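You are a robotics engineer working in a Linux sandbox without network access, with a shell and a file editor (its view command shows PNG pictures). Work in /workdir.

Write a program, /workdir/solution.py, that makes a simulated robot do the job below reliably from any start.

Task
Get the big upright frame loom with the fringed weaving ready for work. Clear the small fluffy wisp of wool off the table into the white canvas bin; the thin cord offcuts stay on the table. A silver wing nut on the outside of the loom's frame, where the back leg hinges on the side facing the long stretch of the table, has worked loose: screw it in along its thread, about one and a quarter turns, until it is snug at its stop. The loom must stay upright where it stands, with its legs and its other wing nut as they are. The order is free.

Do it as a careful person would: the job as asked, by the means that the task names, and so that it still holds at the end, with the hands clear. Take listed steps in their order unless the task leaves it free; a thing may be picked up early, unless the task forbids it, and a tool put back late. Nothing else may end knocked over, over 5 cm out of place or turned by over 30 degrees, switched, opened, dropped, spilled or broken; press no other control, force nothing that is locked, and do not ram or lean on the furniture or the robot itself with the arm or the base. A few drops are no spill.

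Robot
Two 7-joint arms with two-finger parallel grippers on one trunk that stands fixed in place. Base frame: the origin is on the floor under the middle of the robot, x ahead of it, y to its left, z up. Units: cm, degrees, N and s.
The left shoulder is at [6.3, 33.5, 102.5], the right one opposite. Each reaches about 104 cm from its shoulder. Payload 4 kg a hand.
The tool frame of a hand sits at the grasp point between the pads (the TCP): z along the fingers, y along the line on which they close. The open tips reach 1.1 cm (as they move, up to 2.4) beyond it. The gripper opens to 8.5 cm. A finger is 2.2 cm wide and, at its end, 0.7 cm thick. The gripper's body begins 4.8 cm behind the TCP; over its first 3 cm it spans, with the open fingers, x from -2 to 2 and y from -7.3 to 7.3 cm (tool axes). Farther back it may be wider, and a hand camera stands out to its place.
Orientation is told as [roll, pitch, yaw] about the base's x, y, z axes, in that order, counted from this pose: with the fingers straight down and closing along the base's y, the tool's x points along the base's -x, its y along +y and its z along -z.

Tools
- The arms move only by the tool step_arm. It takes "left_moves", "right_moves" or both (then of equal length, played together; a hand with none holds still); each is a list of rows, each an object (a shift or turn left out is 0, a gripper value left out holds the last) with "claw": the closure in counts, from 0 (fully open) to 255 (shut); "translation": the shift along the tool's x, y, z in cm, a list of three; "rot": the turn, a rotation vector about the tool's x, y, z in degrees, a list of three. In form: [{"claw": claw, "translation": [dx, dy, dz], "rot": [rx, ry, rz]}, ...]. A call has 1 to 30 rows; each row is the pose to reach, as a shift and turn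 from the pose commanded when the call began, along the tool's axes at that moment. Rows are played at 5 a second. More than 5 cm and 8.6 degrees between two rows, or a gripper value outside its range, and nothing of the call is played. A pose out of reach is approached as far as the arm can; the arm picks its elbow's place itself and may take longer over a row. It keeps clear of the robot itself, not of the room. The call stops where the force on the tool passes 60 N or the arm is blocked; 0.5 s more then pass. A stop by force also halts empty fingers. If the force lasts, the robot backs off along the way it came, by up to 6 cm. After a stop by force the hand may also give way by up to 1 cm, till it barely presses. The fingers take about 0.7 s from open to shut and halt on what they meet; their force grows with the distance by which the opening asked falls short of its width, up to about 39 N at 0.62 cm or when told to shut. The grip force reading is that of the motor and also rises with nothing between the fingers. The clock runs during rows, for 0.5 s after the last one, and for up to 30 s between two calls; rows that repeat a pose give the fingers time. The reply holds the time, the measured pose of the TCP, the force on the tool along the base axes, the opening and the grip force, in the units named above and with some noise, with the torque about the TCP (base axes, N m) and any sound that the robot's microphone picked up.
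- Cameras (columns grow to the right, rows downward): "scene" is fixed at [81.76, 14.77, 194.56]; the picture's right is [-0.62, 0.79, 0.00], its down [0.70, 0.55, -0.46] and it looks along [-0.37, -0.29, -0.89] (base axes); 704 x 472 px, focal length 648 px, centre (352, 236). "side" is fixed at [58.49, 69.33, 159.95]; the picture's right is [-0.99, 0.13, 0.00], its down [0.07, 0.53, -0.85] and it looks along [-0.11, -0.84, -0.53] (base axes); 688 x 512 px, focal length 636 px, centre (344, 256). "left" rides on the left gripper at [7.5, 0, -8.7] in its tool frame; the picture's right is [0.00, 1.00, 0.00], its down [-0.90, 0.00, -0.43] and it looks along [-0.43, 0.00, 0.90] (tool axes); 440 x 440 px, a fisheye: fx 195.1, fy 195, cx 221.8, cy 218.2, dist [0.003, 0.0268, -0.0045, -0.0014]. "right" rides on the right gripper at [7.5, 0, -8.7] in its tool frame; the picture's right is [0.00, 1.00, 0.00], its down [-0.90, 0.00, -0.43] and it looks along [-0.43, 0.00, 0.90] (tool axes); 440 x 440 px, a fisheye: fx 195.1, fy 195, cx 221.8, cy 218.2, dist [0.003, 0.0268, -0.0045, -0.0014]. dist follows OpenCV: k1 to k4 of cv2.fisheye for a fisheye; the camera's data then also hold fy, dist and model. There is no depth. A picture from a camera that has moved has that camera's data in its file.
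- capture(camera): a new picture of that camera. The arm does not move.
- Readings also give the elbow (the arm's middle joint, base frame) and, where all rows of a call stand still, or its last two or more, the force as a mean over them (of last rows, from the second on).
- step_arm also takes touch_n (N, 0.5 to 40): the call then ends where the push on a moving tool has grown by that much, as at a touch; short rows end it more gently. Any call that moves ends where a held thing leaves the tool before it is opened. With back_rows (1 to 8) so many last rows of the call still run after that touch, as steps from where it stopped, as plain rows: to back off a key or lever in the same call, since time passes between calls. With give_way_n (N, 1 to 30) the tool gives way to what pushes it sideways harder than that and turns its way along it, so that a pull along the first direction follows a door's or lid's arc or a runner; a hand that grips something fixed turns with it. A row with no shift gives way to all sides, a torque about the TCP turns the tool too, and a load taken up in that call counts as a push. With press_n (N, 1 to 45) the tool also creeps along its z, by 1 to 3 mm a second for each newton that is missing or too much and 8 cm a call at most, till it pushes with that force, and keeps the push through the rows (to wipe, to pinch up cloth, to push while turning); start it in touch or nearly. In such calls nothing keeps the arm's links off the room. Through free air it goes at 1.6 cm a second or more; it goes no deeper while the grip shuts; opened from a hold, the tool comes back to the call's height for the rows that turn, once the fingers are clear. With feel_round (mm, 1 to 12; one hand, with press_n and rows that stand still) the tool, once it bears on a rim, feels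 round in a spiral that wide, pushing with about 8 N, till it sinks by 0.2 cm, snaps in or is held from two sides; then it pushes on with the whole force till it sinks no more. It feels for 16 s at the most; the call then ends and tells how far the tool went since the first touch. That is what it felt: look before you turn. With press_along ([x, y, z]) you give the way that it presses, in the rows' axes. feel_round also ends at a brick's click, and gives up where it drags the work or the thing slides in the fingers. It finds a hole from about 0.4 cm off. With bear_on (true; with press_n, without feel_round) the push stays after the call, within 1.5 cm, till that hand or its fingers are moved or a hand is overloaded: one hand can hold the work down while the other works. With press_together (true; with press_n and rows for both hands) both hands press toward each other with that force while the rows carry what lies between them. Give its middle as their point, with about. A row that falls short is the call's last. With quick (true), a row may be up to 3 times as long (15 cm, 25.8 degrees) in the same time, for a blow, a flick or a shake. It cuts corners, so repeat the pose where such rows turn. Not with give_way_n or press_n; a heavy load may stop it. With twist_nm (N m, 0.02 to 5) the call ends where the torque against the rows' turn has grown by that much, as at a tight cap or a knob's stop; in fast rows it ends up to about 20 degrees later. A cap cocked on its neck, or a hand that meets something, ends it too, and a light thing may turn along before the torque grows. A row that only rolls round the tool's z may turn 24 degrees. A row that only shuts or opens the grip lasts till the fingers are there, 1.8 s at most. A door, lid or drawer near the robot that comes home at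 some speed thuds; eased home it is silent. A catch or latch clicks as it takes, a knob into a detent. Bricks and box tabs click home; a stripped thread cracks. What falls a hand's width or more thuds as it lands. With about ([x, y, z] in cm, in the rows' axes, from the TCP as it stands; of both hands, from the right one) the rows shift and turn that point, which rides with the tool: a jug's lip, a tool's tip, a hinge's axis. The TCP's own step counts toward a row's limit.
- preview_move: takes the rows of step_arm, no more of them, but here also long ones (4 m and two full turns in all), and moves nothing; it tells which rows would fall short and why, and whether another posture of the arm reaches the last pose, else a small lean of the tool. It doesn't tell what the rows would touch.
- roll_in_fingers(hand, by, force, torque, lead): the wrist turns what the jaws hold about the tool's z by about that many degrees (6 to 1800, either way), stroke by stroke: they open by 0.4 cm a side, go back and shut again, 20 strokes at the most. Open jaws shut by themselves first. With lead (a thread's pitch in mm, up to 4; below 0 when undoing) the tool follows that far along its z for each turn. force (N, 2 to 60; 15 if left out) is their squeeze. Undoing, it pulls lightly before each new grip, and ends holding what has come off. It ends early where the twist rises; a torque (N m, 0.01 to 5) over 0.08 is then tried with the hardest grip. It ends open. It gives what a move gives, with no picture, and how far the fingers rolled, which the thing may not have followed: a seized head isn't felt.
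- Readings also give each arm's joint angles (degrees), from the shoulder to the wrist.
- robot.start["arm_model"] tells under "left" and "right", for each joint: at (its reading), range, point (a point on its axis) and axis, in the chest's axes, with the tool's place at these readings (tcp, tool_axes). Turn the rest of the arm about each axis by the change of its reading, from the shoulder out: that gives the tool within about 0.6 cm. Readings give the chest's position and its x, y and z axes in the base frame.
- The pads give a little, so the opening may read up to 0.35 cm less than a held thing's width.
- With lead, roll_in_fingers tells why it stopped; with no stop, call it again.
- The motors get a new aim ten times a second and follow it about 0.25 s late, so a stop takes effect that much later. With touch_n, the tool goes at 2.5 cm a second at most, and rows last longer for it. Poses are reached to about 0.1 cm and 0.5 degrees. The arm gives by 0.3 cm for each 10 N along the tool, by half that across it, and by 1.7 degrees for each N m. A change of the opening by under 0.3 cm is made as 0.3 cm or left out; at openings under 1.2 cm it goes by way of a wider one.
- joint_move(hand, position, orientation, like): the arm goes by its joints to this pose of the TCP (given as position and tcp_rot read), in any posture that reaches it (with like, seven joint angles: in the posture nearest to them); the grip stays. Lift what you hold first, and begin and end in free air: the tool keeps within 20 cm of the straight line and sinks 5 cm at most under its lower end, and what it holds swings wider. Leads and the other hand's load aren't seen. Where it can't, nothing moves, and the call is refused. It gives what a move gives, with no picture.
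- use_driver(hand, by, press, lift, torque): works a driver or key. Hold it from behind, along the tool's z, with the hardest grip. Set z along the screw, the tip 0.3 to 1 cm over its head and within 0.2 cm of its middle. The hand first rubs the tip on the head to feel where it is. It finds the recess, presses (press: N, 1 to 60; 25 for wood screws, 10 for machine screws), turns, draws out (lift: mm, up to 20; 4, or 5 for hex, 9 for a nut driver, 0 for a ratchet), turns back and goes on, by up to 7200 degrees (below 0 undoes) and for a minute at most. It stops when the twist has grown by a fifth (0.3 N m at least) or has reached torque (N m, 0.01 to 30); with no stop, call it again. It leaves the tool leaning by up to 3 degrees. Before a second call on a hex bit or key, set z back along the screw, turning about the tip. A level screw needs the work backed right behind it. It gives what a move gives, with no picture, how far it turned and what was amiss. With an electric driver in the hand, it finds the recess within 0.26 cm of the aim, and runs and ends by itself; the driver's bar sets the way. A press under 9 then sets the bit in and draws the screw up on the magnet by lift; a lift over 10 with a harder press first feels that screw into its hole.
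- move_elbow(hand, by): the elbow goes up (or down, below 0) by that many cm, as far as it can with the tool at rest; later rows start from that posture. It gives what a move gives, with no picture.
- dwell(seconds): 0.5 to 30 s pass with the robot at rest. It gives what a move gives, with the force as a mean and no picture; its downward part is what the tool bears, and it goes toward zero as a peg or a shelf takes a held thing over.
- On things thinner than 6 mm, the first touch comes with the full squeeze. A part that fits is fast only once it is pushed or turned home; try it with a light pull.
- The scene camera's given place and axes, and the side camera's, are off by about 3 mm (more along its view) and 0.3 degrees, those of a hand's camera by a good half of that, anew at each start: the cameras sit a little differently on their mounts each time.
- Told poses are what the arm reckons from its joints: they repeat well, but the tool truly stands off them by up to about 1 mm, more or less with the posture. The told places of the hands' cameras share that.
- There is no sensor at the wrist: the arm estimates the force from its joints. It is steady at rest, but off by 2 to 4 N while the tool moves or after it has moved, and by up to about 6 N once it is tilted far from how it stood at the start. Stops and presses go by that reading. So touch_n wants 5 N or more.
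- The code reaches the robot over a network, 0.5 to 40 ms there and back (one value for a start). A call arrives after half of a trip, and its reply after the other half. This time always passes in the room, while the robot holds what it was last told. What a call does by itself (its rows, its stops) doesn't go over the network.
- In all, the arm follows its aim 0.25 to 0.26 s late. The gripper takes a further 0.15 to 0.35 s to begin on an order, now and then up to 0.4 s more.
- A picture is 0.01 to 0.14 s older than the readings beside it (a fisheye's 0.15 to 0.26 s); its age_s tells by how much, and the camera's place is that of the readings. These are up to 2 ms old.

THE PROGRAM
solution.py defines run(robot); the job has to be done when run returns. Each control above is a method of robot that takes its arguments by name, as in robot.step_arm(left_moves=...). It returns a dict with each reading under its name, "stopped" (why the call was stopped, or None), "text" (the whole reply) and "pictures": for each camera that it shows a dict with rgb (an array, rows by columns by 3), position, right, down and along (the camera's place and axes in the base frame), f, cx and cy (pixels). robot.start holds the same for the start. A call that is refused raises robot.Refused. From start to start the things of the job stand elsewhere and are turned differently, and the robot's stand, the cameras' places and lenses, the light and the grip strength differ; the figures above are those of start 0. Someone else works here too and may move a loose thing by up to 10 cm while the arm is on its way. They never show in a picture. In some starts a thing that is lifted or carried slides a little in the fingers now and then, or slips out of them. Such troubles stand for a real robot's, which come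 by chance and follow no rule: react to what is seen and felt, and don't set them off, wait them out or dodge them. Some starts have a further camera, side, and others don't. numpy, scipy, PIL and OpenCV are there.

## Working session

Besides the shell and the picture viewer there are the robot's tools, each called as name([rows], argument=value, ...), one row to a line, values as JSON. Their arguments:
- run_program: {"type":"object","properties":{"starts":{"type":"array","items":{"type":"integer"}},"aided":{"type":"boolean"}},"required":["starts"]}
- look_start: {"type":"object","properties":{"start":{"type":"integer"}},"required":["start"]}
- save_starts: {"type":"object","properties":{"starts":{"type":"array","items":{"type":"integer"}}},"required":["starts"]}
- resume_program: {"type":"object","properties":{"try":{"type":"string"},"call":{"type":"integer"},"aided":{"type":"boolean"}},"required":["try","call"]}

Start 0 reads:
time: 0.0
left_position: [36.99, 7.21, 123.73]
left_tcp_rot: [0.1, -0.1, 0.0]
left_wrist_force: [0.0, 0.0, 0.0]
left_wrist_torque: [0.0, 0.0, 0.0]
left_width: 8.53
left_grasp_force: 0.0
left_joint angles: [30.7, 16.0, -14.6, 52.7, 4.4, 111.8, 136.9]
left_elbow: [16.1, 27.59, 143.0]
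right_position: [30.52, -22.07, 123.76]
right_tcp_rot: [0.0, 0.0, -0.1]
right_wrist_force: [0.0, 0.0, 0.0]
right_wrist_torque: [0.0, 0.0, 0.0]
right_width: 8.53
right_grasp_force: 0.0
right_joint angles: [99.7, -12.5, 56.8, 76.2, 11.1, 110.3, 140.3]
right_elbow: [8.29, -41.32, 143.69]
chest position: [0.01, 0.02, 102.47]
chest axes: [[1.0, -0.0002, 0.0], [0.0002, 1.0, 0.0], [0.0, 0.0, 1.0]]
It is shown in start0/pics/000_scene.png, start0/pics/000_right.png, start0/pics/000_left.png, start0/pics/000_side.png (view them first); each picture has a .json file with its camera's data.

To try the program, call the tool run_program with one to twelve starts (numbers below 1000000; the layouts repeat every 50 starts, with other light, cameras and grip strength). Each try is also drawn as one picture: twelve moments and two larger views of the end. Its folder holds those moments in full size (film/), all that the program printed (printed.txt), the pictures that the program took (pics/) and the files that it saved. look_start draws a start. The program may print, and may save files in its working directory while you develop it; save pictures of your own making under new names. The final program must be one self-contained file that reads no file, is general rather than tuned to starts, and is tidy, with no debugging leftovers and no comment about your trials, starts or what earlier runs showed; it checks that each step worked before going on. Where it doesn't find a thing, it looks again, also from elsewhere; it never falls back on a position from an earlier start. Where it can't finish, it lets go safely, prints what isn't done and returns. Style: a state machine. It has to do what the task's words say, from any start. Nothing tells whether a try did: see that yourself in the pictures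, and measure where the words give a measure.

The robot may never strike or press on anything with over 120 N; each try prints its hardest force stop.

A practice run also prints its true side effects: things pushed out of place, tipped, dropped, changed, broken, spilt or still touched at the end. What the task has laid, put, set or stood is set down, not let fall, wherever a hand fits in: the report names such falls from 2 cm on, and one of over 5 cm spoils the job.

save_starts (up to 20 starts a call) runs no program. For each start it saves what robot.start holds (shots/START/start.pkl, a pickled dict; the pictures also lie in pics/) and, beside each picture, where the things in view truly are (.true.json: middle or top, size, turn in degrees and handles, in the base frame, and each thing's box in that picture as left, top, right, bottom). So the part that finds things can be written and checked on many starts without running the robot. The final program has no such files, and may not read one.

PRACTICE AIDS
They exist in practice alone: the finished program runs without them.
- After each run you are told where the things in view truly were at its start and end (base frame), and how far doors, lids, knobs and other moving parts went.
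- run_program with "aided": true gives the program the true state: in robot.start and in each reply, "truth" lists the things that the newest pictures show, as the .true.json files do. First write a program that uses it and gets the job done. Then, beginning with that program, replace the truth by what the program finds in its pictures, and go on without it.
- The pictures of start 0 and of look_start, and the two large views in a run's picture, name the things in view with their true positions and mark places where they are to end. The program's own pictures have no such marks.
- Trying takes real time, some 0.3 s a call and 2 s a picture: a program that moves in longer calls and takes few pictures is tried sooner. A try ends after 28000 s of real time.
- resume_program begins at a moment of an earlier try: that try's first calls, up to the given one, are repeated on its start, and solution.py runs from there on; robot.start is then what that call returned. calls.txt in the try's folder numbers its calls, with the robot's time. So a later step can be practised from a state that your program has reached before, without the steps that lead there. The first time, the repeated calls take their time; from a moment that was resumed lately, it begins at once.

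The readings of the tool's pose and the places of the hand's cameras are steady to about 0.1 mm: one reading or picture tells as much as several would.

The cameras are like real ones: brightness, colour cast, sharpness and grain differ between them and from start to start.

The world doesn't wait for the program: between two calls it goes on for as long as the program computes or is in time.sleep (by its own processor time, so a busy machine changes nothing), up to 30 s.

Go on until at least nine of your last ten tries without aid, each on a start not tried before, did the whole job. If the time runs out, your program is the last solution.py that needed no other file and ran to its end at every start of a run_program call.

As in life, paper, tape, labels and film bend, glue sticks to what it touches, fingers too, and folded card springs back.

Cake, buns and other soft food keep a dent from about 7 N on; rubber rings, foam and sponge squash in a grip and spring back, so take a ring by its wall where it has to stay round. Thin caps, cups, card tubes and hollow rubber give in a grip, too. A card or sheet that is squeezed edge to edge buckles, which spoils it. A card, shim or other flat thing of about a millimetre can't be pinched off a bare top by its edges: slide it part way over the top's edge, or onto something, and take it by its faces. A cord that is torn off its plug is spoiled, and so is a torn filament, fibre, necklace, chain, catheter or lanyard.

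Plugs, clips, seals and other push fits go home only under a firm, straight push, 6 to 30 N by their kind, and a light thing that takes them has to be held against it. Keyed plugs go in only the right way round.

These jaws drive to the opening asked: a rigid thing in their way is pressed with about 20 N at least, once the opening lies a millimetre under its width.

```bash
cd /workdir; ls -laR . | head -50; cat start0/pics/*.json; nproc; free -g; python3 -c "import cv2, numpy, scipy; print(cv2.__version__, numpy.__version__, scipy.__version__)"
```

```text
.:
total 16
drwxr-xr-x  4 agent agent 4096 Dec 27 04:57 .
drwxr-xr-x 22 root  root  4096 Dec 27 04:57 ..
drwxr-xr-x  2 agent agent 4096 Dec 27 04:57 pics
drwxr-xr-x  3 agent agent 4096 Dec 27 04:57 start0

./pics:
total 8
drwxr-xr-x 2 agent agent 4096 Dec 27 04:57 .
drwxr-xr-x 4 agent agent 4096 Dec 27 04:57 ..

./start0:
total 12
drwxr-xr-x 3 agent agent 4096 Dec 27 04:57 .
drwxr-xr-x 4 agent agent 4096 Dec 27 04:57 ..
drwxr-xr-x 2 agent agent 4096 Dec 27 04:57 pics

./start0/pics:
total 1808
drwxr-xr-x 2 agent agent   4096 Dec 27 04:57 .
drwxr-xr-x 3 agent agent   4096 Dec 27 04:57 ..
-rw-r--r-- 1 agent agent    270 Jan  1  1970 000_left.json
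-rw-r--r-- 1 agent agent 276334 Jan  1  1970 000_left.png
-rw-r--r-- 1 agent agent    271 Jan  1  1970 000_right.json
-rw-r--r-- 1 agent agent 329087 Jan  1  1970 000_right.png
-rw-r--r-- 1 agent agent    195 Jan  1  1970 000_scene.json
-rw-r--r-- 1 agent agent 604355 Jan  1  1970 000_scene.png
-rw-r--r-- 1 agent agent    196 Jan  1  1970 000_side.json
-rw-r--r-- 1 agent agent 609629 Jan  1  1970 000_side.png
{"position": [29.47, 7.29, 132.55], "right": [0.0005, 1.0, -0.0007], "down": [0.9015, -0.0002, 0.4327], "along": [0.4327, -0.0008, -0.9015], "f": 195.1, "cx": 221.8, "cy": 218.2, "fy": 195.0, "dist": [0.003, 0.0268, -0.0045, -0.0014], "model": "fisheye", "age_s": 0.228}{"position": [23.0, -22.09, 132.54], "right": [0.0027, 1.0, -0.0017], "down": [0.9021, -0.0016, 0.4316], "along": [0.4316, -0.0027, -0.9021], "f": 195.1, "cx": 221.8, "cy": 218.2, "fy": 195.0, "dist": [0.003, 0.0268, -0.0045, -0.0014], "model": "fisheye", "age_s": 0.199}{"position": [81.76, 14.77, 194.56], "right": [-0.6155, 0.7881, 0.0], "down": [0.6979, 0.545, -0.4646], "along": [-0.3661, -0.2859, -0.8855], "f": 648.4, "cx": 352.0, "cy": 236.0, "age_s": 0.077}{"position": [58.49, 69.33, 159.95], "right": [-0.9909, 0.1347, 0.0], "down": [0.0716, 0.5266, -0.8471], "along": [-0.1141, -0.8394, -0.5315], "f": 635.8, "cx": 344.0, "cy": 256.0, "age_s": 0.123}2
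               total        used        free      shared  buff/cache   available
Mem:               3           0           3           0           0           3
Swap:              0           0           0
4.12.0 2.3.5 1.16.1
```

View /workdir/start0/pics/000_scene.png

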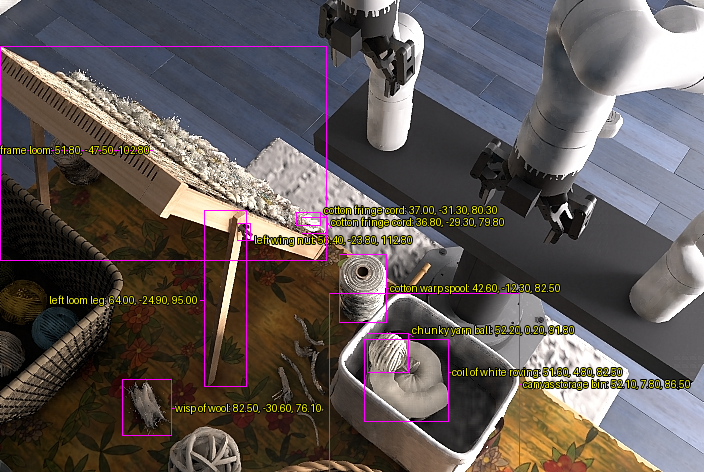

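View /workdir/start0/pics/000_side.png

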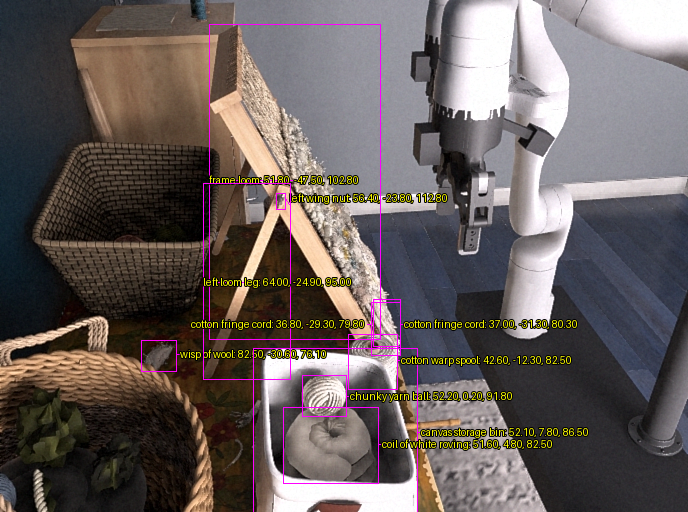

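View /workdir/start0/pics/000_left.png

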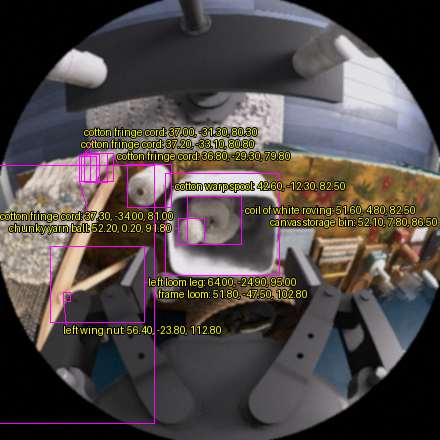

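View /workdir/start0/pics/000_right.png

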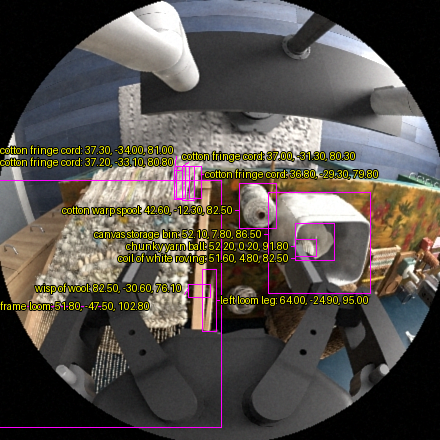

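save_starts(starts=[0,1,2,3,4,5,6,7,8,9,10,11,12,13,14,15,16,17,18,19])

```text
shots/0: start.pkl, pics/000_scene.true.json, pics/000_right.true.json, pics/000_left.true.json, pics/000_side.true.json
shots/1: start.pkl, pics/000_scene.true.json, pics/000_right.true.json, pics/000_left.true.json, pics/000_side.true.json
shots/2: start.pkl, pics/000_scene.true.json, pics/000_right.true.json, pics/000_left.true.json, pics/000_side.true.json
shots/3: start.pkl, pics/000_scene.true.json, pics/000_right.true.json, pics/000_left.true.json, pics/000_side.true.json
shots/4: start.pkl, pics/000_scene.true.json, pics/000_right.true.json, pics/000_left.true.json, pics/000_side.true.json
shots/5: start.pkl, pics/000_scene.true.json, pics/000_right.true.json, pics/000_left.true.json, pics/000_side.true.json
shots/6: start.pkl, pics/000_scene.true.json, pics/000_right.true.json, pics/000_left.true.json, pics/000_side.true.json
shots/7: start.pkl, pics/000_scene.true.json, pics/000_right.true.json, pics/000_left.true.json, pics/000_side.true.json
shots/8: start.pkl, pics/000_scene.true.json, pics/000_right.true.json, pics/000_left.true.json, pics/000_side.true.json
shots/9: start.pkl, pics/000_scene.true.json, pics/000_right.true.json, pics/000_left.true.json, pics/000_side.true.json
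shots/10: start.pkl, pics/000_scene.true.json, pics/000_right.true.json, pics/000_left.true.json, pics/000_side.true.json
shots/11: start.pkl, pics/000_scene.true.json, pics/000_right.true.json, pics/000_left.true.json, pics/000_side.true.json
shots/12: start.pkl, pics/000_scene.true.json, pics/000_right.true.json, pics/000_left.true.json, pics/000_side.true.json
shots/13: start.pkl, pics/000_scene.true.json, pics/000_right.true.json, pics/000_left.true.json, pics/000_side.true.json
shots/14: start.pkl, pics/000_scene.true.json, pics/000_right.true.json, pics/000_left.true.json, pics/000_side.true.json
shots/15: start.pkl, pics/000_scene.true.json, pics/000_right.true.json, pics/000_left.true.json, pics/000_side.true.json
shots/16: start.pkl, pics/000_scene.true.json, pics/000_right.true.json, pics/000_left.true.json, pics/000_side.true.json
shots/17: start.pkl, pics/000_scene.true.json, pics/000_right.true.json, pics/000_left.true.json, pics/000_side.true.json
shots/18: start.pkl, pics/000_scene.true.json, pics/000_right.true.json, pics/000_left.true.json, pics/000_side.true.json
shots/19: start.pkl, pics/000_scene.true.json, pics/000_right.true.json, pics/000_left.true.json, pics/000_side.true.json
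```

```bash
cd /workdir; ls shots/0 shots/0/pics shots/1/pics; cat shots/0/pics/000_scene.true.json; echo; cat shots/0/pics/000_side.true.json; echo; python3 -c "
import pickle
d=pickle.load(open('shots/0/start.pkl','rb'))
for k,v in d.items():
    if k=='pictures':
        for c,p in v.items(): print(c,{a:(b if a!='rgb' else b.shape) for a,b in p.items()})
    else: print(k,repr(v))
"; pip list 2>/dev/null
```

```text
shots/0:
pics
start.pkl

shots/0/pics:
000_left.json
000_left.png
000_left.true.json
000_right.json
000_right.png
000_right.true.json
000_scene.json
000_scene.png
000_scene.true.json
000_side.json
000_side.png
000_side.true.json

shots/1/pics:
000_left.json
000_left.png
000_left.true.json
000_right.json
000_right.png
000_right.true.json
000_scene.json
000_scene.png
000_scene.true.json
000_side.json
000_side.png
000_side.true.json
{"time_s": 0.0, "things": [{"name": "wisp of wool", "centre": [82.5, -30.6, 76.1], "size": [7.6, 3.8, 2.3], "yaw": 70.0, "tilt": 0, "foot_top_z": [75.0, 77.3], "box": [122, 379, 171, 435]}, {"name": "left wing nut", "centre": [56.4, -23.8, 112.8], "handles": [[56.4, -23.3, 112.8]], "moves": "turns", "axis": [0.0, 1.0, 0.0], "pivot": [56.4, -24.3, 112.8], "now": 450.0, "shut_open": [0.0, 450.0], "box": [237, 223, 250, 240]}, {"name": "chunky yarn ball", "centre": [52.2, 0.2, 91.8], "size": [6.6, 6.3, 5.4], "yaw": -90.0, "tilt": 0, "foot_top_z": [89.1, 94.5], "box": [367, 333, 408, 372]}, {"name": "frame loom", "centre": [51.8, -47.5, 102.8], "size": [45.0, 28.6, 55.6], "yaw": -90.0, "tilt": 0, "foot_top_z": [75.0, 130.6], "box": [0, 46, 326, 260]}, {"name": "canvas storage bin", "centre": [52.1, 7.8, 86.5], "size": [26.1, 21.7, 23.0], "yaw": -90.0, "tilt": 0, "foot_top_z": [75.0, 98.0], "box": [329, 293, 519, 472]}, {"name": "coil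 of white roving", "centre": [51.6, 4.8, 82.5], "size": [15.0, 14.6, 13.2], "yaw": -90.0, "tilt": 0, "foot_top_z": [75.9, 89.1], "box": [364, 339, 448, 421]}, {"name": "left loom leg", "centre": [64.0, -24.9, 95.0], "moves": "turns", "axis": [0.0, -1.0, 0.0], "pivot": [56.4, -24.9, 112.8], "now": 48.0, "shut_open": [0.0, 80.0], "box": [204, 210, 246, 386]}, {"name": "cotton warp spool", "centre": [42.6, -12.3, 82.5], "size": [8.1, 8.1, 15.0], "yaw": -90.0, "tilt": 0, "foot_top_z": [75.0, 90.0], "box": [339, 254, 386, 322]}, {"name": "cotton fringe cord", "centre": [37.2, -33.1, 80.8], "corners": [[39.9, -33.3, 86.6], [39.9, -33.3, 86.6], [34.1, -33.5, 75.5], [34.1, -33.5, 75.5]], "top_z": 86.6}, {"name": "cotton fringe cord", "centre": [37.0, -31.3, 80.3], "corners": [[40.0, -31.5, 86.7], [33.8, -30.8, 74.0], [33.8, -30.8, 74.0], [40.0, -31.5, 86.7]], "top_z": 86.7, "box": [296, 212, 320, 225]}, {"name": "cotton fringe cord", "centre": [37.3, -34.0, 81.0], "corners": [[39.9, -34.1, 86.6], [39.9, -34.1, 86.6], [34.2, -34.5, 75.7], [34.2, -34.5, 75.7]], "top_z": 86.6}, {"name": "cotton fringe cord", "centre": [36.8, -29.3, 79.8], "corners": [[40.0, -29.8, 86.7], [33.8, -28.7, 72.9], [33.8, -28.7, 72.9], [40.0, -29.8, 86.7]], "top_z": 86.7, "box": [301, 217, 327, 233]}]}
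{"time_s": 0.0, "things": [{"name": "wisp of wool", "centre": [82.5, -30.6, 76.1], "size": [7.6, 3.8, 2.3], "yaw": 70.0, "tilt": 0, "foot_top_z": [75.0, 77.3], "box": [141, 340, 176, 371]}, {"name": "left wing nut", "centre": [56.4, -23.8, 112.8], "handles": [[56.4, -23.3, 112.8]], "moves": "turns", "axis": [0.0, 1.0, 0.0], "pivot": [56.4, -24.3, 112.8], "now": 450.0, "shut_open": [0.0, 450.0], "box": [276, 193, 285, 209]}, {"name": "chunky yarn ball", "centre": [52.2, 0.2, 91.8], "size": [6.6, 6.3, 5.4], "yaw": -90.0, "tilt": 0, "foot_top_z": [89.1, 94.5], "box": [302, 375, 346, 416]}, {"name": "frame loom", "centre": [51.8, -47.5, 102.8], "size": [45.0, 28.6, 55.6], "yaw": -90.0, "tilt": 0, "foot_top_z": [75.0, 130.6], "box": [209, 24, 380, 339]}, {"name": "canvas storage bin", "centre": [52.1, 7.8, 86.5], "size": [26.1, 21.7, 23.0], "yaw": -90.0, "tilt": 0, "foot_top_z": [75.0, 98.0], "box": [253, 348, 417, 512]}, {"name": "coil of white roving", "centre": [51.6, 4.8, 82.5], "size": [15.0, 14.6, 13.2], "yaw": -90.0, "tilt": 0, "foot_top_z": [75.9, 89.1], "box": [283, 407, 378, 483]}, {"name": "left loom leg", "centre": [64.0, -24.9, 95.0], "moves": "turns", "axis": [0.0, -1.0, 0.0], "pivot": [56.4, -24.9, 112.8], "now": 48.0, "shut_open": [0.0, 80.0], "box": [203, 183, 290, 379]}, {"name": "cotton warp spool", "centre": [42.6, -12.3, 82.5], "size": [8.1, 8.1, 15.0], "yaw": -90.0, "tilt": 0, "foot_top_z": [75.0, 90.0], "box": [348, 334, 397, 389]}, {"name": "cotton fringe cord", "centre": [37.2, -33.1, 80.8], "corners": [[39.9, -33.3, 86.6], [39.9, -33.3, 86.6], [34.1, -33.5, 75.5], [34.1, -33.5, 75.5]], "top_z": 86.6}, {"name": "cotton fringe cord", "centre": [37.0, -31.3, 80.3], "corners": [[40.0, -31.5, 86.7], [33.8, -30.8, 74.0], [33.8, -30.8, 74.0], [40.0, -31.5,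 86.7]], "top_z": 86.7, "box": [373, 299, 400, 346]}, {"name": "cotton fringe cord", "centre": [37.3, -34.0, 81.0], "corners": [[39.9, -34.1, 86.6], [39.9, -34.1, 86.6], [34.2, -34.5, 75.7], [34.2, -34.5, 75.7]], "top_z": 86.6}, {"name": "cotton fringe cord", "centre": [36.8, -29.3, 79.8], "corners": [[40.0, -29.8, 86.7], [33.8, -28.7, 72.9], [33.8, -28.7, 72.9], [40.0, -29.8, 86.7]], "top_z": 86.7, "box": [371, 302, 400, 355]}]}
stopped None
text 'time: 0.0\nleft_position: [36.99, 7.21, 123.73]\nleft_tcp_rot: [0.1, -0.1, 0.0]\nleft_wrist_force: [0.0, 0.0, 0.0]\nleft_wrist_torque: [0.0, 0.0, 0.0]\nleft_width: 8.53\nleft_grasp_force: 0.0\nleft_joint angles: [30.7, 16.0, -14.6, 52.7, 4.4, 111.8, 136.9]\nleft_elbow: [16.1, 27.59, 143.0]\nright_position: [30.52, -22.07, 123.76]\nright_tcp_rot: [0.0, 0.0, -0.1]\nright_wrist_force: [0.0, 0.0, 0.0]\nright_wrist_torque: [0.0, 0.0, 0.0]\nright_width: 8.53\nright_grasp_force: 0.0\nright_joint angles: [99.7, -12.5, 56.8, 76.2, 11.1, 110.3, 140.3]\nright_elbow: [8.29, -41.32, 143.69]\nchest position: [0.01, 0.02, 102.47]\nchest axes: [[1.0, -0.0002, 0.0], [0.0002, 1.0, 0.0], [0.0, 0.0, 1.0]]'
time 0.0
left_position [36.99, 7.21, 123.73]
left_tcp_rot [0.1, -0.1, 0.0]
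left_wrist_force [0.0, 0.0, 0.0]
left_wrist_torque [0.0, 0.0, 0.0]
left_width 8.53
left_grasp_force 0.0
left_joint angles [30.7, 16.0, -14.6, 52.7, 4.4, 111.8, 136.9]
left_elbow [16.1, 27.59, 143.0]
right_position [30.52, -22.07, 123.76]
right_tcp_rot [0.0, 0.0, -0.1]
right_wrist_force [0.0, 0.0, 0.0]
right_wrist_torque [0.0, 0.0, 0.0]
right_width 8.53
right_grasp_force 0.0
right_joint angles [99.7, -12.5, 56.8, 76.2, 11.1, 110.3, 140.3]
right_elbow [8.29, -41.32, 143.69]
chest position [0.01, 0.02, 102.47]
chest axes [[1.0, -0.0002, 0.0], [0.0002, 1.0, 0.0], [0.0, 0.0, 1.0]]
scene {'position': array([ 81.76,  14.77, 194.56]), 'right': array([-0.6155,  0.7881,  0.    ]), 'down': array([ 0.6979,  0.545 , -0.4646]), 'along': array([-0.3661, -0.2859, -0.8855]), 'f': 648.4, 'cx': 352.0, 'cy': 236.0, 'age_s': 0.077, 'rgb': (472, 704, 3)}
right {'position': array([ 23.  , -22.09, 132.54]), 'right': array([ 0.0027,  1.    , -0.0017]), 'down': array([ 0.9021, -0.0016,  0.4316]), 'along': array([ 0.4316, -0.0027, -0.9021]), 'f': 195.1, 'cx': 221.8, 'cy': 218.2, 'fy': 195.0, 'dist': array([ 0.003 ,  0.0268, -0.0045, -0.0014]), 'model': 'fisheye', 'age_s': 0.199, 'rgb': (440, 440, 3)}
left {'position': array([ 29.47,   7.29, 132.55]), 'right': array([ 5.e-04,  1.e+00, -7.e-04]), 'down': array([ 9.015e-01, -2.000e-04,  4.327e-01]), 'along': array([ 4.327e-01, -8.000e-04, -9.015e-01]), 'f': 195.1, 'cx': 221.8, 'cy': 218.2, 'fy': 195.0, 'dist': array([ 0.003 ,  0.0268, -0.0045, -0.0014]), 'model': 'fisheye', 'age_s': 0.228, 'rgb': (440, 440, 3)}
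side {'position': array([ 58.49,  69.33, 159.95]), 'right': array([-0.9909,  0.1347,  0.    ]), 'down': array([ 0.0716,  0.5266, -0.8471]), 'along': array([-0.1141, -0.8394, -0.5315]), 'f': 635.8, 'cx': 344.0, 'cy': 256.0, 'age_s': 0.123, 'rgb': (512, 688, 3)}
arm_model {'left': {'at': [30.69, 15.98, -14.61, 52.67, 4.39, 111.77, 136.88], 'range': [[-175.0, 175.0], [-126.0, 126.0], [-175.0, 175.0], [2.0, 145.0], [-175.0, 175.0], [-117.0, 117.0], [-175.0, 175.0]], 'point': [[6.0, 33.0, -12.84], [6.27, 33.46, 0.0], [11.58, 31.05, 20.23], [16.11, 27.65, 40.5], [29.78, 13.96, 48.28], [36.94, 7.21, 52.21], [36.95, 7.22, 35.46]], 'axis': [[0.0, 0.0, -1.0], [0.5104, 0.8599, 0.0], [0.2367, -0.1405, 0.9614], [0.7025, 0.7083, -0.0694], [0.6772, -0.6353, 0.3712], [0.6837, 0.7298, 0.0016], [0.0013, 0.001, -1.0]], 'slides': [False, False, False, False, False, False, False], 'tcp': [36.97, 7.23, 21.26], 'tool_axes': [[-1.0, 0.0002, -0.0013], [0.0002, 1.0, 0.001], [0.0013, 0.001, -1.0]]}, 'right': {'at': [99.69, -12.51, 56.82, 76.23, 11.14, 110.34, 140.28], 'range': [[-175.0, 175.0], [-126.0, 126.0], [-175.0, 175.0], [2.0, 145.0], [-175.0, 175.0], [-117.0, 117.0], [-175.0, 175.0]], 'point': [[6.0, -33.0, -12.84], [6.53, -32.91, 0.0], [7.93, -37.29, 20.54], [8.26, -41.33, 41.19], [22.89, -28.42, 48.55], [30.53, -22.08, 52.23], [30.52, -22.06, 35.49]], 'axis': [[0.0, 0.0, 1.0], [-0.9857, -0.1684, 0.0], [-0.0365, 0.2135, -0.9763], [-0.6771, 0.7133, 0.1813], [-0.7226, -0.5976, -0.3475], [-0.6373, 0.7706, 0.0], [0.0001, 0.0, 1.0]], 'slides': [False, False, False, False, False, False, False], 'tcp': [30.52, -22.06, 21.28], 'tool_axes': [[-1.0, 0.0023, 0.0001], [0.0023, 1.0, 0.0], [-0.0001, 0.0, -1.0]]}}
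```

save_starts(starts=[20,21,22,23,24,25,26,27,28,29,30,31,32,33,34,35,36,37,38,39])

```text
shots/20: start.pkl, pics/000_scene.true.json, pics/000_right.true.json, pics/000_left.true.json, pics/000_side.true.json
shots/21: start.pkl, pics/000_scene.true.json, pics/000_right.true.json, pics/000_left.true.json, pics/000_side.true.json
shots/22: start.pkl, pics/000_scene.true.json, pics/000_right.true.json, pics/000_left.true.json, pics/000_side.true.json
shots/23: start.pkl, pics/000_scene.true.json, pics/000_right.true.json, pics/000_left.true.json, pics/000_side.true.json
shots/24: start.pkl, pics/000_scene.true.json, pics/000_right.true.json, pics/000_left.true.json, pics/000_side.true.json
shots/25: start.pkl, pics/000_scene.true.json, pics/000_right.true.json, pics/000_left.true.json, pics/000_side.true.json
shots/26: start.pkl, pics/000_scene.true.json, pics/000_right.true.json, pics/000_left.true.json, pics/000_side.true.json
shots/27: start.pkl, pics/000_scene.true.json, pics/000_right.true.json, pics/000_left.true.json, pics/000_side.true.json
shots/28: start.pkl, pics/000_scene.true.json, pics/000_right.true.json, pics/000_left.true.json, pics/000_side.true.json
shots/29: start.pkl, pics/000_scene.true.json, pics/000_right.true.json, pics/000_left.true.json, pics/000_side.true.json
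shots/30: start.pkl, pics/000_scene.true.json, pics/000_right.true.json, pics/000_left.true.json, pics/000_side.true.json
shots/31: start.pkl, pics/000_scene.true.json, pics/000_right.true.json, pics/000_left.true.json, pics/000_side.true.json
shots/32: start.pkl, pics/000_scene.true.json, pics/000_right.true.json, pics/000_left.true.json, pics/000_side.true.json
shots/33: start.pkl, pics/000_scene.true.json, pics/000_right.true.json, pics/000_left.true.json, pics/000_side.true.json
shots/34: start.pkl, pics/000_scene.true.json, pics/000_right.true.json, pics/000_left.true.json, pics/000_side.true.json
shots/35: start.pkl, pics/000_scene.true.json, pics/000_right.true.json, pics/000_left.true.json, pics/000_side.true.json
shots/36: start.pkl, pics/000_scene.true.json, pics/000_right.true.json, pics/000_left.true.json, pics/000_side.true.json
shots/37: start.pkl, pics/000_scene.true.json, pics/000_right.true.json, pics/000_left.true.json, pics/000_side.true.json
shots/38: start.pkl, pics/000_scene.true.json, pics/000_right.true.json, pics/000_left.true.json, pics/000_side.true.json
shots/39: start.pkl, pics/000_scene.true.json, pics/000_right.true.json, pics/000_left.true.json, pics/000_side.true.json
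```

```bash
cd /workdir; cat > tab.py <<'E'
import pickle,json,glob,numpy as np
for s in range(40):
    d=pickle.load(open(f'shots/{s}/start.pkl','rb'))
    T={}
    for f in glob.glob(f'shots/{s}/pics/*.true.json'):
        for t in json.load(open(f))['things']: T.setdefault(t['name'],t)
    w=T.get('wisp of wool',{});n=T.get('left wing nut',{});l=T.get('frame loom',{});b=T.get('canvas storage bin',{})
    print(s,list(d['pictures'].keys())[-1],'W',w.get('centre'),w.get('size'),w.get('yaw'),'N',n.get('pivot'),n.get('axis'),n.get('now'),'L',l.get('centre'),l.get('yaw'),'B',b.get('centre'),b.get('yaw'))
print()
for s in range(40):
    d=pickle.load(open(f'shots/{s}/start.pkl','rb'))
    names=set()
    for f in glob.glob(f'shots/{s}/pics/*.true.json'):
        for t in json.load(open(f))['things']: names.add(t['name'])
    p=d['pictures']['scene']
    print(s,d['left_position'],d['right_position'],d['chest position'],p['position'],p['along'],p['f'],p['rgb'].shape, d['pictures']['side']['position'] if 'side' in d['pictures'] else None,len(names))
E
python3 tab.py
```

```text
0 side W [82.5, -30.6, 76.1] [7.6, 3.8, 2.3] 70.0 N [56.4, -24.3, 112.8] [0.0, 1.0, 0.0] 450.0 L [51.8, -47.5, 102.8] -90.0 B [52.1, 7.8, 86.5] -90.0
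1 side W [71.4, -27.3, 76.1] [7.6, 3.8, 2.3] 49.0 N [51.4, -19.3, 112.8] [0.0, 1.0, 0.0] 450.0 L [46.8, -42.5, 102.8] -90.0 B [47.1, 12.8, 86.5] -90.0
2 side W [77.8, -23.0, 76.1] [7.6, 3.8, 2.3] -5.0 N [56.4, -19.3, 112.8] [0.0, 1.0, 0.0] 450.0 L [51.8, -42.5, 102.8] -90.0 B [52.1, 12.8, 86.5] -90.0
3 side W [73.1, -14.4, 76.1] [7.6, 3.8, 2.3] 81.0 N [56.4, -19.3, 112.8] [0.0, 1.0, 0.0] 450.0 L [51.8, -42.5, 102.8] -90.0 B [52.1, 12.8, 86.5] -90.0
4 side W [88.7, -17.7, 76.1] [7.6, 3.8, 2.3] 100.0 N [61.4, -14.3, 112.8] [0.0, 1.0, 0.0] 450.0 L [56.8, -37.5, 102.8] -90.0 B None None
5 side W [94.2, -9.2, 76.1] [7.6, 3.8, 2.3] -120.0 N [56.4, -19.3, 112.8] [0.0, 1.0, 0.0] 450.0 L [51.8, -42.5, 102.8] -90.0 B [52.1, 12.8, 86.5] -90.0
6 side W [74.6, -8.4, 76.1] [7.6, 3.8, 2.3] -85.0 N [61.4, -19.3, 112.8] [0.0, 1.0, 0.0] 450.0 L [56.8, -42.5, 102.8] -90.0 B None None
7 side W [79.8, -20.9, 76.1] [7.6, 3.8, 2.3] 91.0 N [56.4, -19.3, 112.8] [0.0, 1.0, 0.0] 450.0 L [51.8, -42.5, 102.8] -90.0 B None -90.0
8 side W [82.8, -23.4, 76.1] [7.6, 3.8, 2.3] -80.0 N [61.4, -19.3, 112.8] [0.0, 1.0, 0.0] 450.0 L [56.8, -42.5, 102.8] -90.0 B None None
9 side W [82.5, -23.0, 76.1] [7.6, 3.8, 2.3] -27.0 N [56.4, -19.3, 112.8] [0.0, 1.0, 0.0] 450.0 L [51.8, -42.5, 102.8] -90.0 B [52.1, 12.8, 86.5] -90.0
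10 side W [81.6, -20.0, 76.1] [7.6, 3.8, 2.3] -179.0 N [56.4, -14.3, 112.8] [0.0, 1.0, 0.0] 450.0 L [51.8, -37.5, 102.8] -90.0 B [52.1, 17.8, 86.5] -90.0
11 side W [72.7, -30.6, 76.1] [7.6, 3.8, 2.3] -92.0 N [56.4, -24.3, 112.8] [0.0, 1.0, 0.0] 450.0 L [51.8, -47.5, 102.8] -90.0 B [52.1, 7.8, 86.5] -90.0
12 side W [73.8, -20.1, 76.1] [7.6, 3.8, 2.3] -165.0 N [56.4, -14.3, 112.8] [0.0, 1.0, 0.0] 450.0 L [51.8, -37.5, 102.8] -90.0 B [52.1, 17.8, 86.5] -90.0
13 side W [66.0, -3.8, 76.1] [7.6, 3.8, 2.3] -63.0 N [51.4, -14.3, 112.8] [0.0, 1.0, 0.0] 450.0 L [46.8, -37.5, 102.8] -90.0 B [47.1, 17.8, 86.5] -90.0
14 side W [80.1, -23.8, 76.1] [7.6, 3.8, 2.3] -36.0 N [56.4, -19.3, 112.8] [0.0, 1.0, 0.0] 450.0 L [51.8, -42.5, 102.8] -90.0 B [52.1, 12.8, 86.5] -90.0
15 side W [70.1, -26.9, 76.1] [7.6, 3.8, 2.3] -146.0 N [51.4, -19.3, 112.8] [0.0, 1.0, 0.0] 450.0 L [46.8, -42.5, 102.8] -90.0 B None None
16 side W [83.6, -25.8, 76.1] [7.6, 3.8, 2.3] -108.0 N [56.4, -19.3, 112.8] [0.0, 1.0, 0.0] 450.0 L [51.8, -42.5, 102.8] -90.0 B [52.1, 12.8, 86.5] -90.0
17 side W [82.1, -25.9, 76.1] [7.6, 3.8, 2.3] 143.0 N [61.4, -24.3, 112.8] [0.0, 1.0, 0.0] 450.0 L [56.8, -47.5, 102.8] -90.0 B None None
18 side W [76.1, -24.2, 76.1] [7.6, 3.8, 2.3] 135.0 N [56.4, -19.3, 112.8] [0.0, 1.0, 0.0] 450.0 L [51.8, -42.5, 102.8] -90.0 B None None
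19 side W [78.0, -23.2, 76.1] [7.6, 3.8, 2.3] 7.0 N [61.4, -14.3, 112.8] [0.0, 1.0, 0.0] 450.0 L [56.8, -37.5, 102.8] -90.0 B None None
20 side W [75.1, -8.6, 76.1] [7.6, 3.8, 2.3] -87.0 N [61.4, -14.3, 112.8] [0.0, 1.0, 0.0] 450.0 L [56.8, -37.5, 102.8] -90.0 B None None
21 side W [94.9, -16.4, 76.1] [7.6, 3.8, 2.3] 42.0 N [56.4, -24.3, 112.8] [0.0, 1.0, 0.0] 450.0 L [51.8, -47.5, 102.8] -90.0 B [52.1, 7.8, 86.5] -90.0
22 side W [84.9, -16.8, 76.1] [7.6, 3.8, 2.3] -158.0 N [56.4, -14.3, 112.8] [0.0, 1.0, 0.0] 450.0 L [51.8, -37.5, 102.8] -90.0 B [52.1, 17.8, 86.5] -90.0
23 side W [100.1, -11.2, 76.1] [7.6, 3.8, 2.3] -147.0 N [61.4, -19.3, 112.8] [0.0, 1.0, 0.0] 450.0 L [56.8, -42.5, 102.8] -90.0 B None None
24 side W [83.8, -26.7, 76.1] [7.6, 3.8, 2.3] 101.0 N [56.4, -19.3, 112.8] [0.0, 1.0, 0.0] 450.0 L [51.8, -42.5, 102.8] -90.0 B [52.1, 12.8, 86.5] -90.0
25 side W [81.1, -24.0, 76.1] [7.6, 3.8, 2.3] -142.0 N [56.4, -19.3, 112.8] [0.0, 1.0, 0.0] 450.0 L [51.8, -42.5, 102.8] -90.0 B None None
26 side W [71.1, -28.3, 76.1] [7.6, 3.8, 2.3] 104.0 N [56.4, -19.3, 112.8] [0.0, 1.0, 0.0] 450.0 L [51.8, -42.5, 102.8] -90.0 B [52.1, 12.8, 86.5] -90.0
27 side W [69.6, -24.1, 76.1] [7.6, 3.8, 2.3] -158.0 N [51.4, -14.3, 112.8] [0.0, 1.0, 0.0] 450.0 L [46.8, -37.5, 102.8] -90.0 B [47.1, 17.8, 86.5] -90.0
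28 side W [78.6, -18.3, 76.1] [7.6, 3.8, 2.3] -166.0 N [56.4, -14.3, 112.8] [0.0, 1.0, 0.0] 450.0 L [51.8, -37.5, 102.8] -90.0 B [52.1, 17.8, 86.5] -90.0
29 side W [70.8, -5.8, 76.1] [7.6, 3.8, 2.3] 174.0 N [56.4, -19.3, 112.8] [0.0, 1.0, 0.0] 450.0 L [51.8, -42.5, 102.8] -90.0 B [52.1, 12.8, 86.5] -90.0
30 side W [82.3, -15.6, 76.1] [7.6, 3.8, 2.3] -3.0 N [56.4, -14.3, 112.8] [0.0, 1.0, 0.0] 450.0 L [51.8, -37.5, 102.8] -90.0 B [52.1, 17.8, 86.5] -90.0
31 side W [80.0, -30.8, 76.1] [7.6, 3.8, 2.3] 148.0 N [61.4, -24.3, 112.8] [0.0, 1.0, 0.0] 450.0 L [56.8, -47.5, 102.8] -90.0 B None None
32 side W [81.3, -17.9, 76.1] [7.6, 3.8, 2.3] -124.0 N [61.4, -14.3, 112.8] [0.0, 1.0, 0.0] 450.0 L [56.8, -37.5, 102.8] -90.0 B None None
33 side W [82.9, -29.6, 76.1] [7.6, 3.8, 2.3] 7.0 N [61.4, -19.3, 112.8] [0.0, 1.0, 0.0] 450.0 L [56.8, -42.5, 102.8] -90.0 B None None
34 side W [82.8, -29.2, 76.1] [7.6, 3.8, 2.3] 83.0 N [61.4, -24.3, 112.8] [0.0, 1.0, 0.0] 450.0 L [56.8, -47.5, 102.8] -90.0 B None None
35 side W [72.5, -7.3, 76.1] [7.6, 3.8, 2.3] 133.0 N [56.4, -14.3, 112.8] [0.0, 1.0, 0.0] 450.0 L [51.8, -37.5, 102.8] -90.0 B [52.1, 17.8, 86.5] -90.0
36 side W [83.1, -26.3, 76.1] [7.6, 3.8, 2.3] -49.0 N [51.4, -24.3, 112.8] [0.0, 1.0, 0.0] 450.0 L [46.8, -47.5, 102.8] -90.0 B [47.1, 7.8, 86.5] -90.0
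37 side W [80.2, -18.1, 76.1] [7.6, 3.8, 2.3] 113.0 N [51.4, -14.3, 112.8] [0.0, 1.0, 0.0] 450.0 L [46.8, -37.5, 102.8] -90.0 B [47.1, 17.8, 86.5] -90.0
38 side W [72.9, -27.0, 76.1] [7.6, 3.8, 2.3] 85.0 N [51.4, -19.3, 112.8] [0.0, 1.0, 0.0] 450.0 L [46.8, -42.5, 102.8] -90.0 B [47.1, 12.8, 86.5] -90.0
39 side W [77.7, -1.4, 76.1] [7.6, 3.8, 2.3] -55.0 N [61.4, -14.3, 112.8] [0.0, 1.0, 0.0] 450.0 L [56.8, -37.5, 102.8] -90.0 B None None

0 [36.99, 7.21, 123.73] [30.52, -22.07, 123.76] [0.01, 0.02, 102.47] [ 81.76  14.77 194.56] [-0.3661 -0.2859 -0.8855] 648.4 (472, 704, 3) [ 58.49  69.33 159.95] 9
1 [36.51, 9.0, 123.78] [32.74, -18.55, 123.76] [-0.01, -0.0, 102.47] [ 60.06  14.24 197.49] [-0.207  -0.2208 -0.9531] 648.4 (472, 704, 3) [ 40.61 135.84 199.6 ] 9
2 [35.33, 12.82, 123.67] [33.59, -16.9, 126.11] [-0.01, 0.0, 102.47] [ 64.76   5.28 198.  ] [-0.1387 -0.1744 -0.9749] 648.4 (472, 704, 3) [ 25.81 134.93 199.3 ] 7
3 [34.57, 14.91, 123.78] [33.81, -16.49, 123.77] [0.0, -0.0, 102.48] [ 61.64  27.84 190.86] [-0.1541 -0.3843 -0.9103] 648.4 (472, 704, 3) [ 19.29  79.29 197.77] 9
4 [34.62, 14.65, 123.79] [35.16, -13.37, 126.26] [-0.01, 0.02, 102.48] [ 61.31  15.84 199.74] [-0.0343 -0.1431 -0.9891] 629.2 (472, 704, 3) [ 61.23  92.4  199.61] 4
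5 [34.2, 15.66, 123.79] [33.83, -16.36, 123.69] [-0.01, -0.01, 102.47] [ 81.24  14.19 197.83] [-0.2567 -0.2583 -0.9313] 579.1 (472, 704, 3) [ 37.36 -95.29 187.23] 8
6 [36.25, 10.05, 123.78] [33.66, -16.86, 123.77] [-0.01, -0.0, 102.48] [ 59.05  27.71 187.64] [-0.1431 -0.3803 -0.9137] 648.4 (472, 704, 3) [ 43.19 173.7  227.17] 5
7 [35.35, 12.9, 123.8] [33.03, -18.0, 123.78] [0.01, -0.01, 102.5] [ 45.46  13.42 197.16] [ 0.0069 -0.2095 -0.9778] 632.2 (472, 704, 3) [ 76.46  60.28 171.75] 9
8 [36.67, 8.33, 123.77] [34.14, -15.8, 123.77] [-0.01, -0.01, 102.49] [ 68.43  11.37 197.48] [-0.2046 -0.1994 -0.9583] 648.4 (472, 704, 3) [ 11.38  99.39 166.85] 5
9 [34.95, 13.97, 123.77] [32.41, -19.14, 123.75] [0.02, 0.01, 102.48] [ 56.04 -13.03 199.93] [-0.1073  0.0792 -0.9911] 424.8 (472, 704, 3) [ 86.51  53.16 176.87] 9
10 [35.89, 11.27, 123.76] [34.91, -14.09, 123.75] [-0.01, 0.01, 102.46] [ 47.78  29.85 196.08] [ 0.0158 -0.295  -0.9554] 642.1 (472, 704, 3) [ 57.64  79.37 160.88] 9
11 [37.19, 6.03, 123.7] [30.09, -22.66, 123.78] [-0.02, 0.01, 102.47] [ 69.1   -2.19 195.92] [-0.2725 -0.0672 -0.9598] 648.4 (472, 704, 3) [ 41.68 -62.02 179.73] 9
12 [34.02, 15.99, 123.78] [33.95, -16.24, 123.8] [0.0, 0.0, 102.48] [ 60.42  32.61 193.06] [-0.1681 -0.3728 -0.9126] 648.4 (472, 704, 3) [ 86.86  95.29 185.9 ] 9
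13 [35.36, 12.82, 123.77] [34.97, -13.95, 123.75] [-0.01, 0.01, 102.47] [ 51.16  24.11 190.82] [-0.1621 -0.2682 -0.9496] 622.6 (472, 704, 3) [ 34.92 -53.02 167.28] 9
14 [35.96, 11.04, 123.83] [30.59, -21.9, 123.77] [0.0, -0.0, 102.47] [ 61.52  27.3  195.16] [-0.1433 -0.3439 -0.928 ] 621.8 (472, 704, 3) [ 11.    68.35 204.22] 8
15 [35.43, 12.7, 126.87] [33.58, -16.95, 123.8] [0.0, 0.01, 102.48] [ 59.74 -16.98 197.88] [-0.1826  0.0656 -0.981 ] 523.6 (472, 704, 3) [ 31.21 138.67 193.61] 7
16 [36.2, 10.08, 123.79] [33.36, -17.33, 123.78] [-0.02, -0.02, 102.48] [ 67.14   4.99 200.53] [-0.2222 -0.1325 -0.9659] 648.4 (472, 704, 3) [ 79.61  62.46 170.74] 9
17 [35.8, 11.66, 123.76] [29.44, -23.52, 123.72] [0.01, 0.01, 102.45] [ 49.16   9.94 197.53] [ 0.0181 -0.2145 -0.9766] 648.4 (472, 704, 3) [ 36.09 101.58 171.87] 4
18 [36.89, 7.22, 126.29] [30.65, -21.77, 123.76] [0.0, -0.01, 102.46] [ 73.73  25.56 192.39] [-0.2993 -0.3354 -0.8933] 646.3 (472, 704, 3) [ 27.05 -66.41 168.02] 6
19 [35.01, 13.79, 123.79] [32.97, -18.23, 123.77] [-0.02, 0.01, 102.48] [ 58.87  10.69 198.46] [-0.0414 -0.1467 -0.9883] 648.4 (472, 704, 3) [ 85.27  64.13 167.88] 5
20 [34.11, 15.95, 123.73] [34.32, -15.23, 123.71] [0.01, -0.0, 102.47] [ 76.84  30.13 187.29] [-0.3375 -0.33   -0.8816] 602.2 (472, 704, 3) [ 52.54 111.3  168.61] 5
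21 [37.17, 5.89, 123.68] [33.04, -17.95, 123.76] [0.01, -0.01, 102.5] [ 63.37  21.61 198.36] [-0.0907 -0.3104 -0.9463] 648.4 (472, 704, 3) [ 46.96 -58.98 181.49] 8
22 [34.08, 15.91, 123.78] [35.36, -12.84, 123.76] [0.02, -0.01, 102.47] [ 59.25 -12.51 199.6 ] [-0.0907  0.0779 -0.9928] 508.6 (472, 704, 3) [ 60.82  64.89 178.69] 9
23 [34.57, 14.89, 123.72] [33.11, -17.8, 123.77] [0.0, 0.01, 102.47] [ 58.11  -0.47 201.05] [ 0.0345 -0.0665 -0.9972] 469.2 (472, 704, 3) [ 97.01  53.82 180.8 ] 4
24 [36.63, 8.71, 123.78] [28.12, -60.17, 123.76] [-0.02, 0.01, 102.47] [ 75.39  24.7  231.52] [-0.2554 -0.3282 -0.9094] 613.2 (472, 704, 3) [ 59.12  66.92 155.25] 10
25 [35.59, 12.19, 126.0] [32.43, -19.05, 123.79] [-0.01, 0.0, 102.5] [ 60.69  34.97 192.61] [-0.1318 -0.4277 -0.8943] 648.4 (472, 704, 3) [ 40.96 -72.23 167.44] 7
26 [35.55, 12.25, 123.75] [31.31, -20.87, 123.77] [0.0, -0.01, 102.51] [ 66.83  12.25 195.58] [-0.2631 -0.2083 -0.942 ] 648.4 (472, 704, 3) [ 19.78 130.98 198.82] 8
27 [36.52, 8.78, 123.73] [34.85, -14.13, 123.74] [0.0, -0.0, 102.48] [ 41.22  30.28 194.76] [ 2.000e-04 -3.033e-01 -9.529e-01] 635.3 (472, 704, 3) [ 50.57  93.43 194.81] 9
28 [35.1, 13.74, 123.78] [33.27, -17.54, 123.73] [-0.01, -0.01, 102.48] [ 63.19  11.2  198.67] [-0.212  -0.1549 -0.9649] 648.4 (472, 704, 3) [ 51.53 114.98 168.61] 8
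29 [35.93, 11.31, 123.74] [32.7, -18.51, 125.87] [0.02, -0.01, 102.47] [ 50.01  21.6  188.98] [-0.0742 -0.2787 -0.9575] 629.3 (472, 704, 3) [ 31.09 131.83 197.37] 7
30 [35.87, 11.33, 123.76] [34.9, -14.0, 123.76] [0.01, 0.01, 102.48] [ 65.85  19.59 197.98] [-0.2037 -0.2408 -0.949 ] 648.4 (472, 704, 3) [ 87.18  85.35 201.42] 9
31 [36.7, 8.3, 125.81] [29.42, -23.44, 123.77] [0.0, 0.01, 102.48] [ 71.48  19.11 231.13] [-0.1613 -0.2398 -0.9573] 648.4 (472, 704, 3) [ -0.27 116.65 203.8 ] 4
32 [36.29, 9.83, 123.73] [32.87, -18.33, 123.77] [0.0, 0.01, 102.47] [ 59.94  35.46 192.91] [-0.0962 -0.4081 -0.9079] 648.4 (472, 704, 3) [ 34.88 -53.23 175.83] 6
33 [36.46, 9.19, 123.75] [32.66, -18.71, 127.02] [-0.02, -0.01, 102.48] [ 59.35  32.71 192.96] [-0.0799 -0.4138 -0.9068] 648.4 (472, 704, 3) [ 26.41 -73.18 210.64] 4
34 [36.13, 10.52, 123.78] [31.72, -20.26, 123.72] [0.0, 0.0, 102.49] [ 73.52  -4.43 197.93] [-0.2427 -0.064  -0.968 ] 642.0 (472, 704, 3) [ 93.73  49.79 170.03] 4
35 [33.71, 16.67, 123.75] [33.27, -17.57, 123.73] [-0.01, -0.01, 102.5] [ 43.94  19.59 192.36] [ 0.0145 -0.222  -0.9749] 619.0 (472, 704, 3) [ 83.18  74.02 202.58] 8
36 [36.62, 8.49, 123.77] [31.81, -20.13, 123.79] [-0.02, 0.0, 102.47] [ 59.41  11.93 200.05] [-0.0743 -0.2201 -0.9726] 648.4 (472, 704, 3) [ 37.47  61.36 171.46] 9
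37 [36.32, 9.73, 123.79] [34.01, -15.98, 123.74] [0.01, -0.03, 102.49] [ 75.41  14.17 197.93] [-0.3322 -0.1707 -0.9276] 602.5 (472, 704, 3) [ 74.25  81.79 207.27] 9
38 [35.52, 12.48, 123.77] [32.68, -18.6, 123.73] [-0.0, -0.0, 102.49] [ 62.5   -2.99 198.81] [-0.2144 -0.0513 -0.9754] 648.4 (472, 704, 3) [ 16.24 140.51 186.2 ] 9
39 [33.48, 17.15, 123.74] [34.17, -15.68, 123.73] [0.01, 0.0, 102.47] [ 46.58  18.62 190.71] [ 0.037  -0.2326 -0.9719] 580.4 (472, 704, 3) [ 66.63 109.91 228.73] 5
```

```bash
cd /workdir; cat > mont.py <<'E'
import pickle,sys,cv2,numpy as np
cam=sys.argv[1]; ss=[int(a) for a in sys.argv[3:]]
ims=[]
for s in ss:
    d=pickle.load(open(f'shots/{s}/start.pkl','rb'))
    if cam not in d['pictures']: continue
    im=d['pictures'][cam]['rgb'][:,:,::-1].copy()
    im=cv2.resize(im,(660,int(660*im.shape[0]/im.shape[1])))
    c=np.zeros((500 if cam in('scene','side') else 660,660,3),np.uint8); h=min(c.shape[0],im.shape[0]); c[:h]=im[:h]
    cv2.putText(c,str(s),(5,25),0,0.9,(0,255,255),2)
    ims.append(c)
while len(ims)%3: ims.append(ims[0]*0)
cv2.imwrite(sys.argv[2],np.vstack([np.hstack(ims[i:i+3]) for i in range(0,len(ims),3)]))
E
python3 mont.py scene /tmp/a.png 0 1 2 3 4 5 6 7 8
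```

```text
(no output)
```

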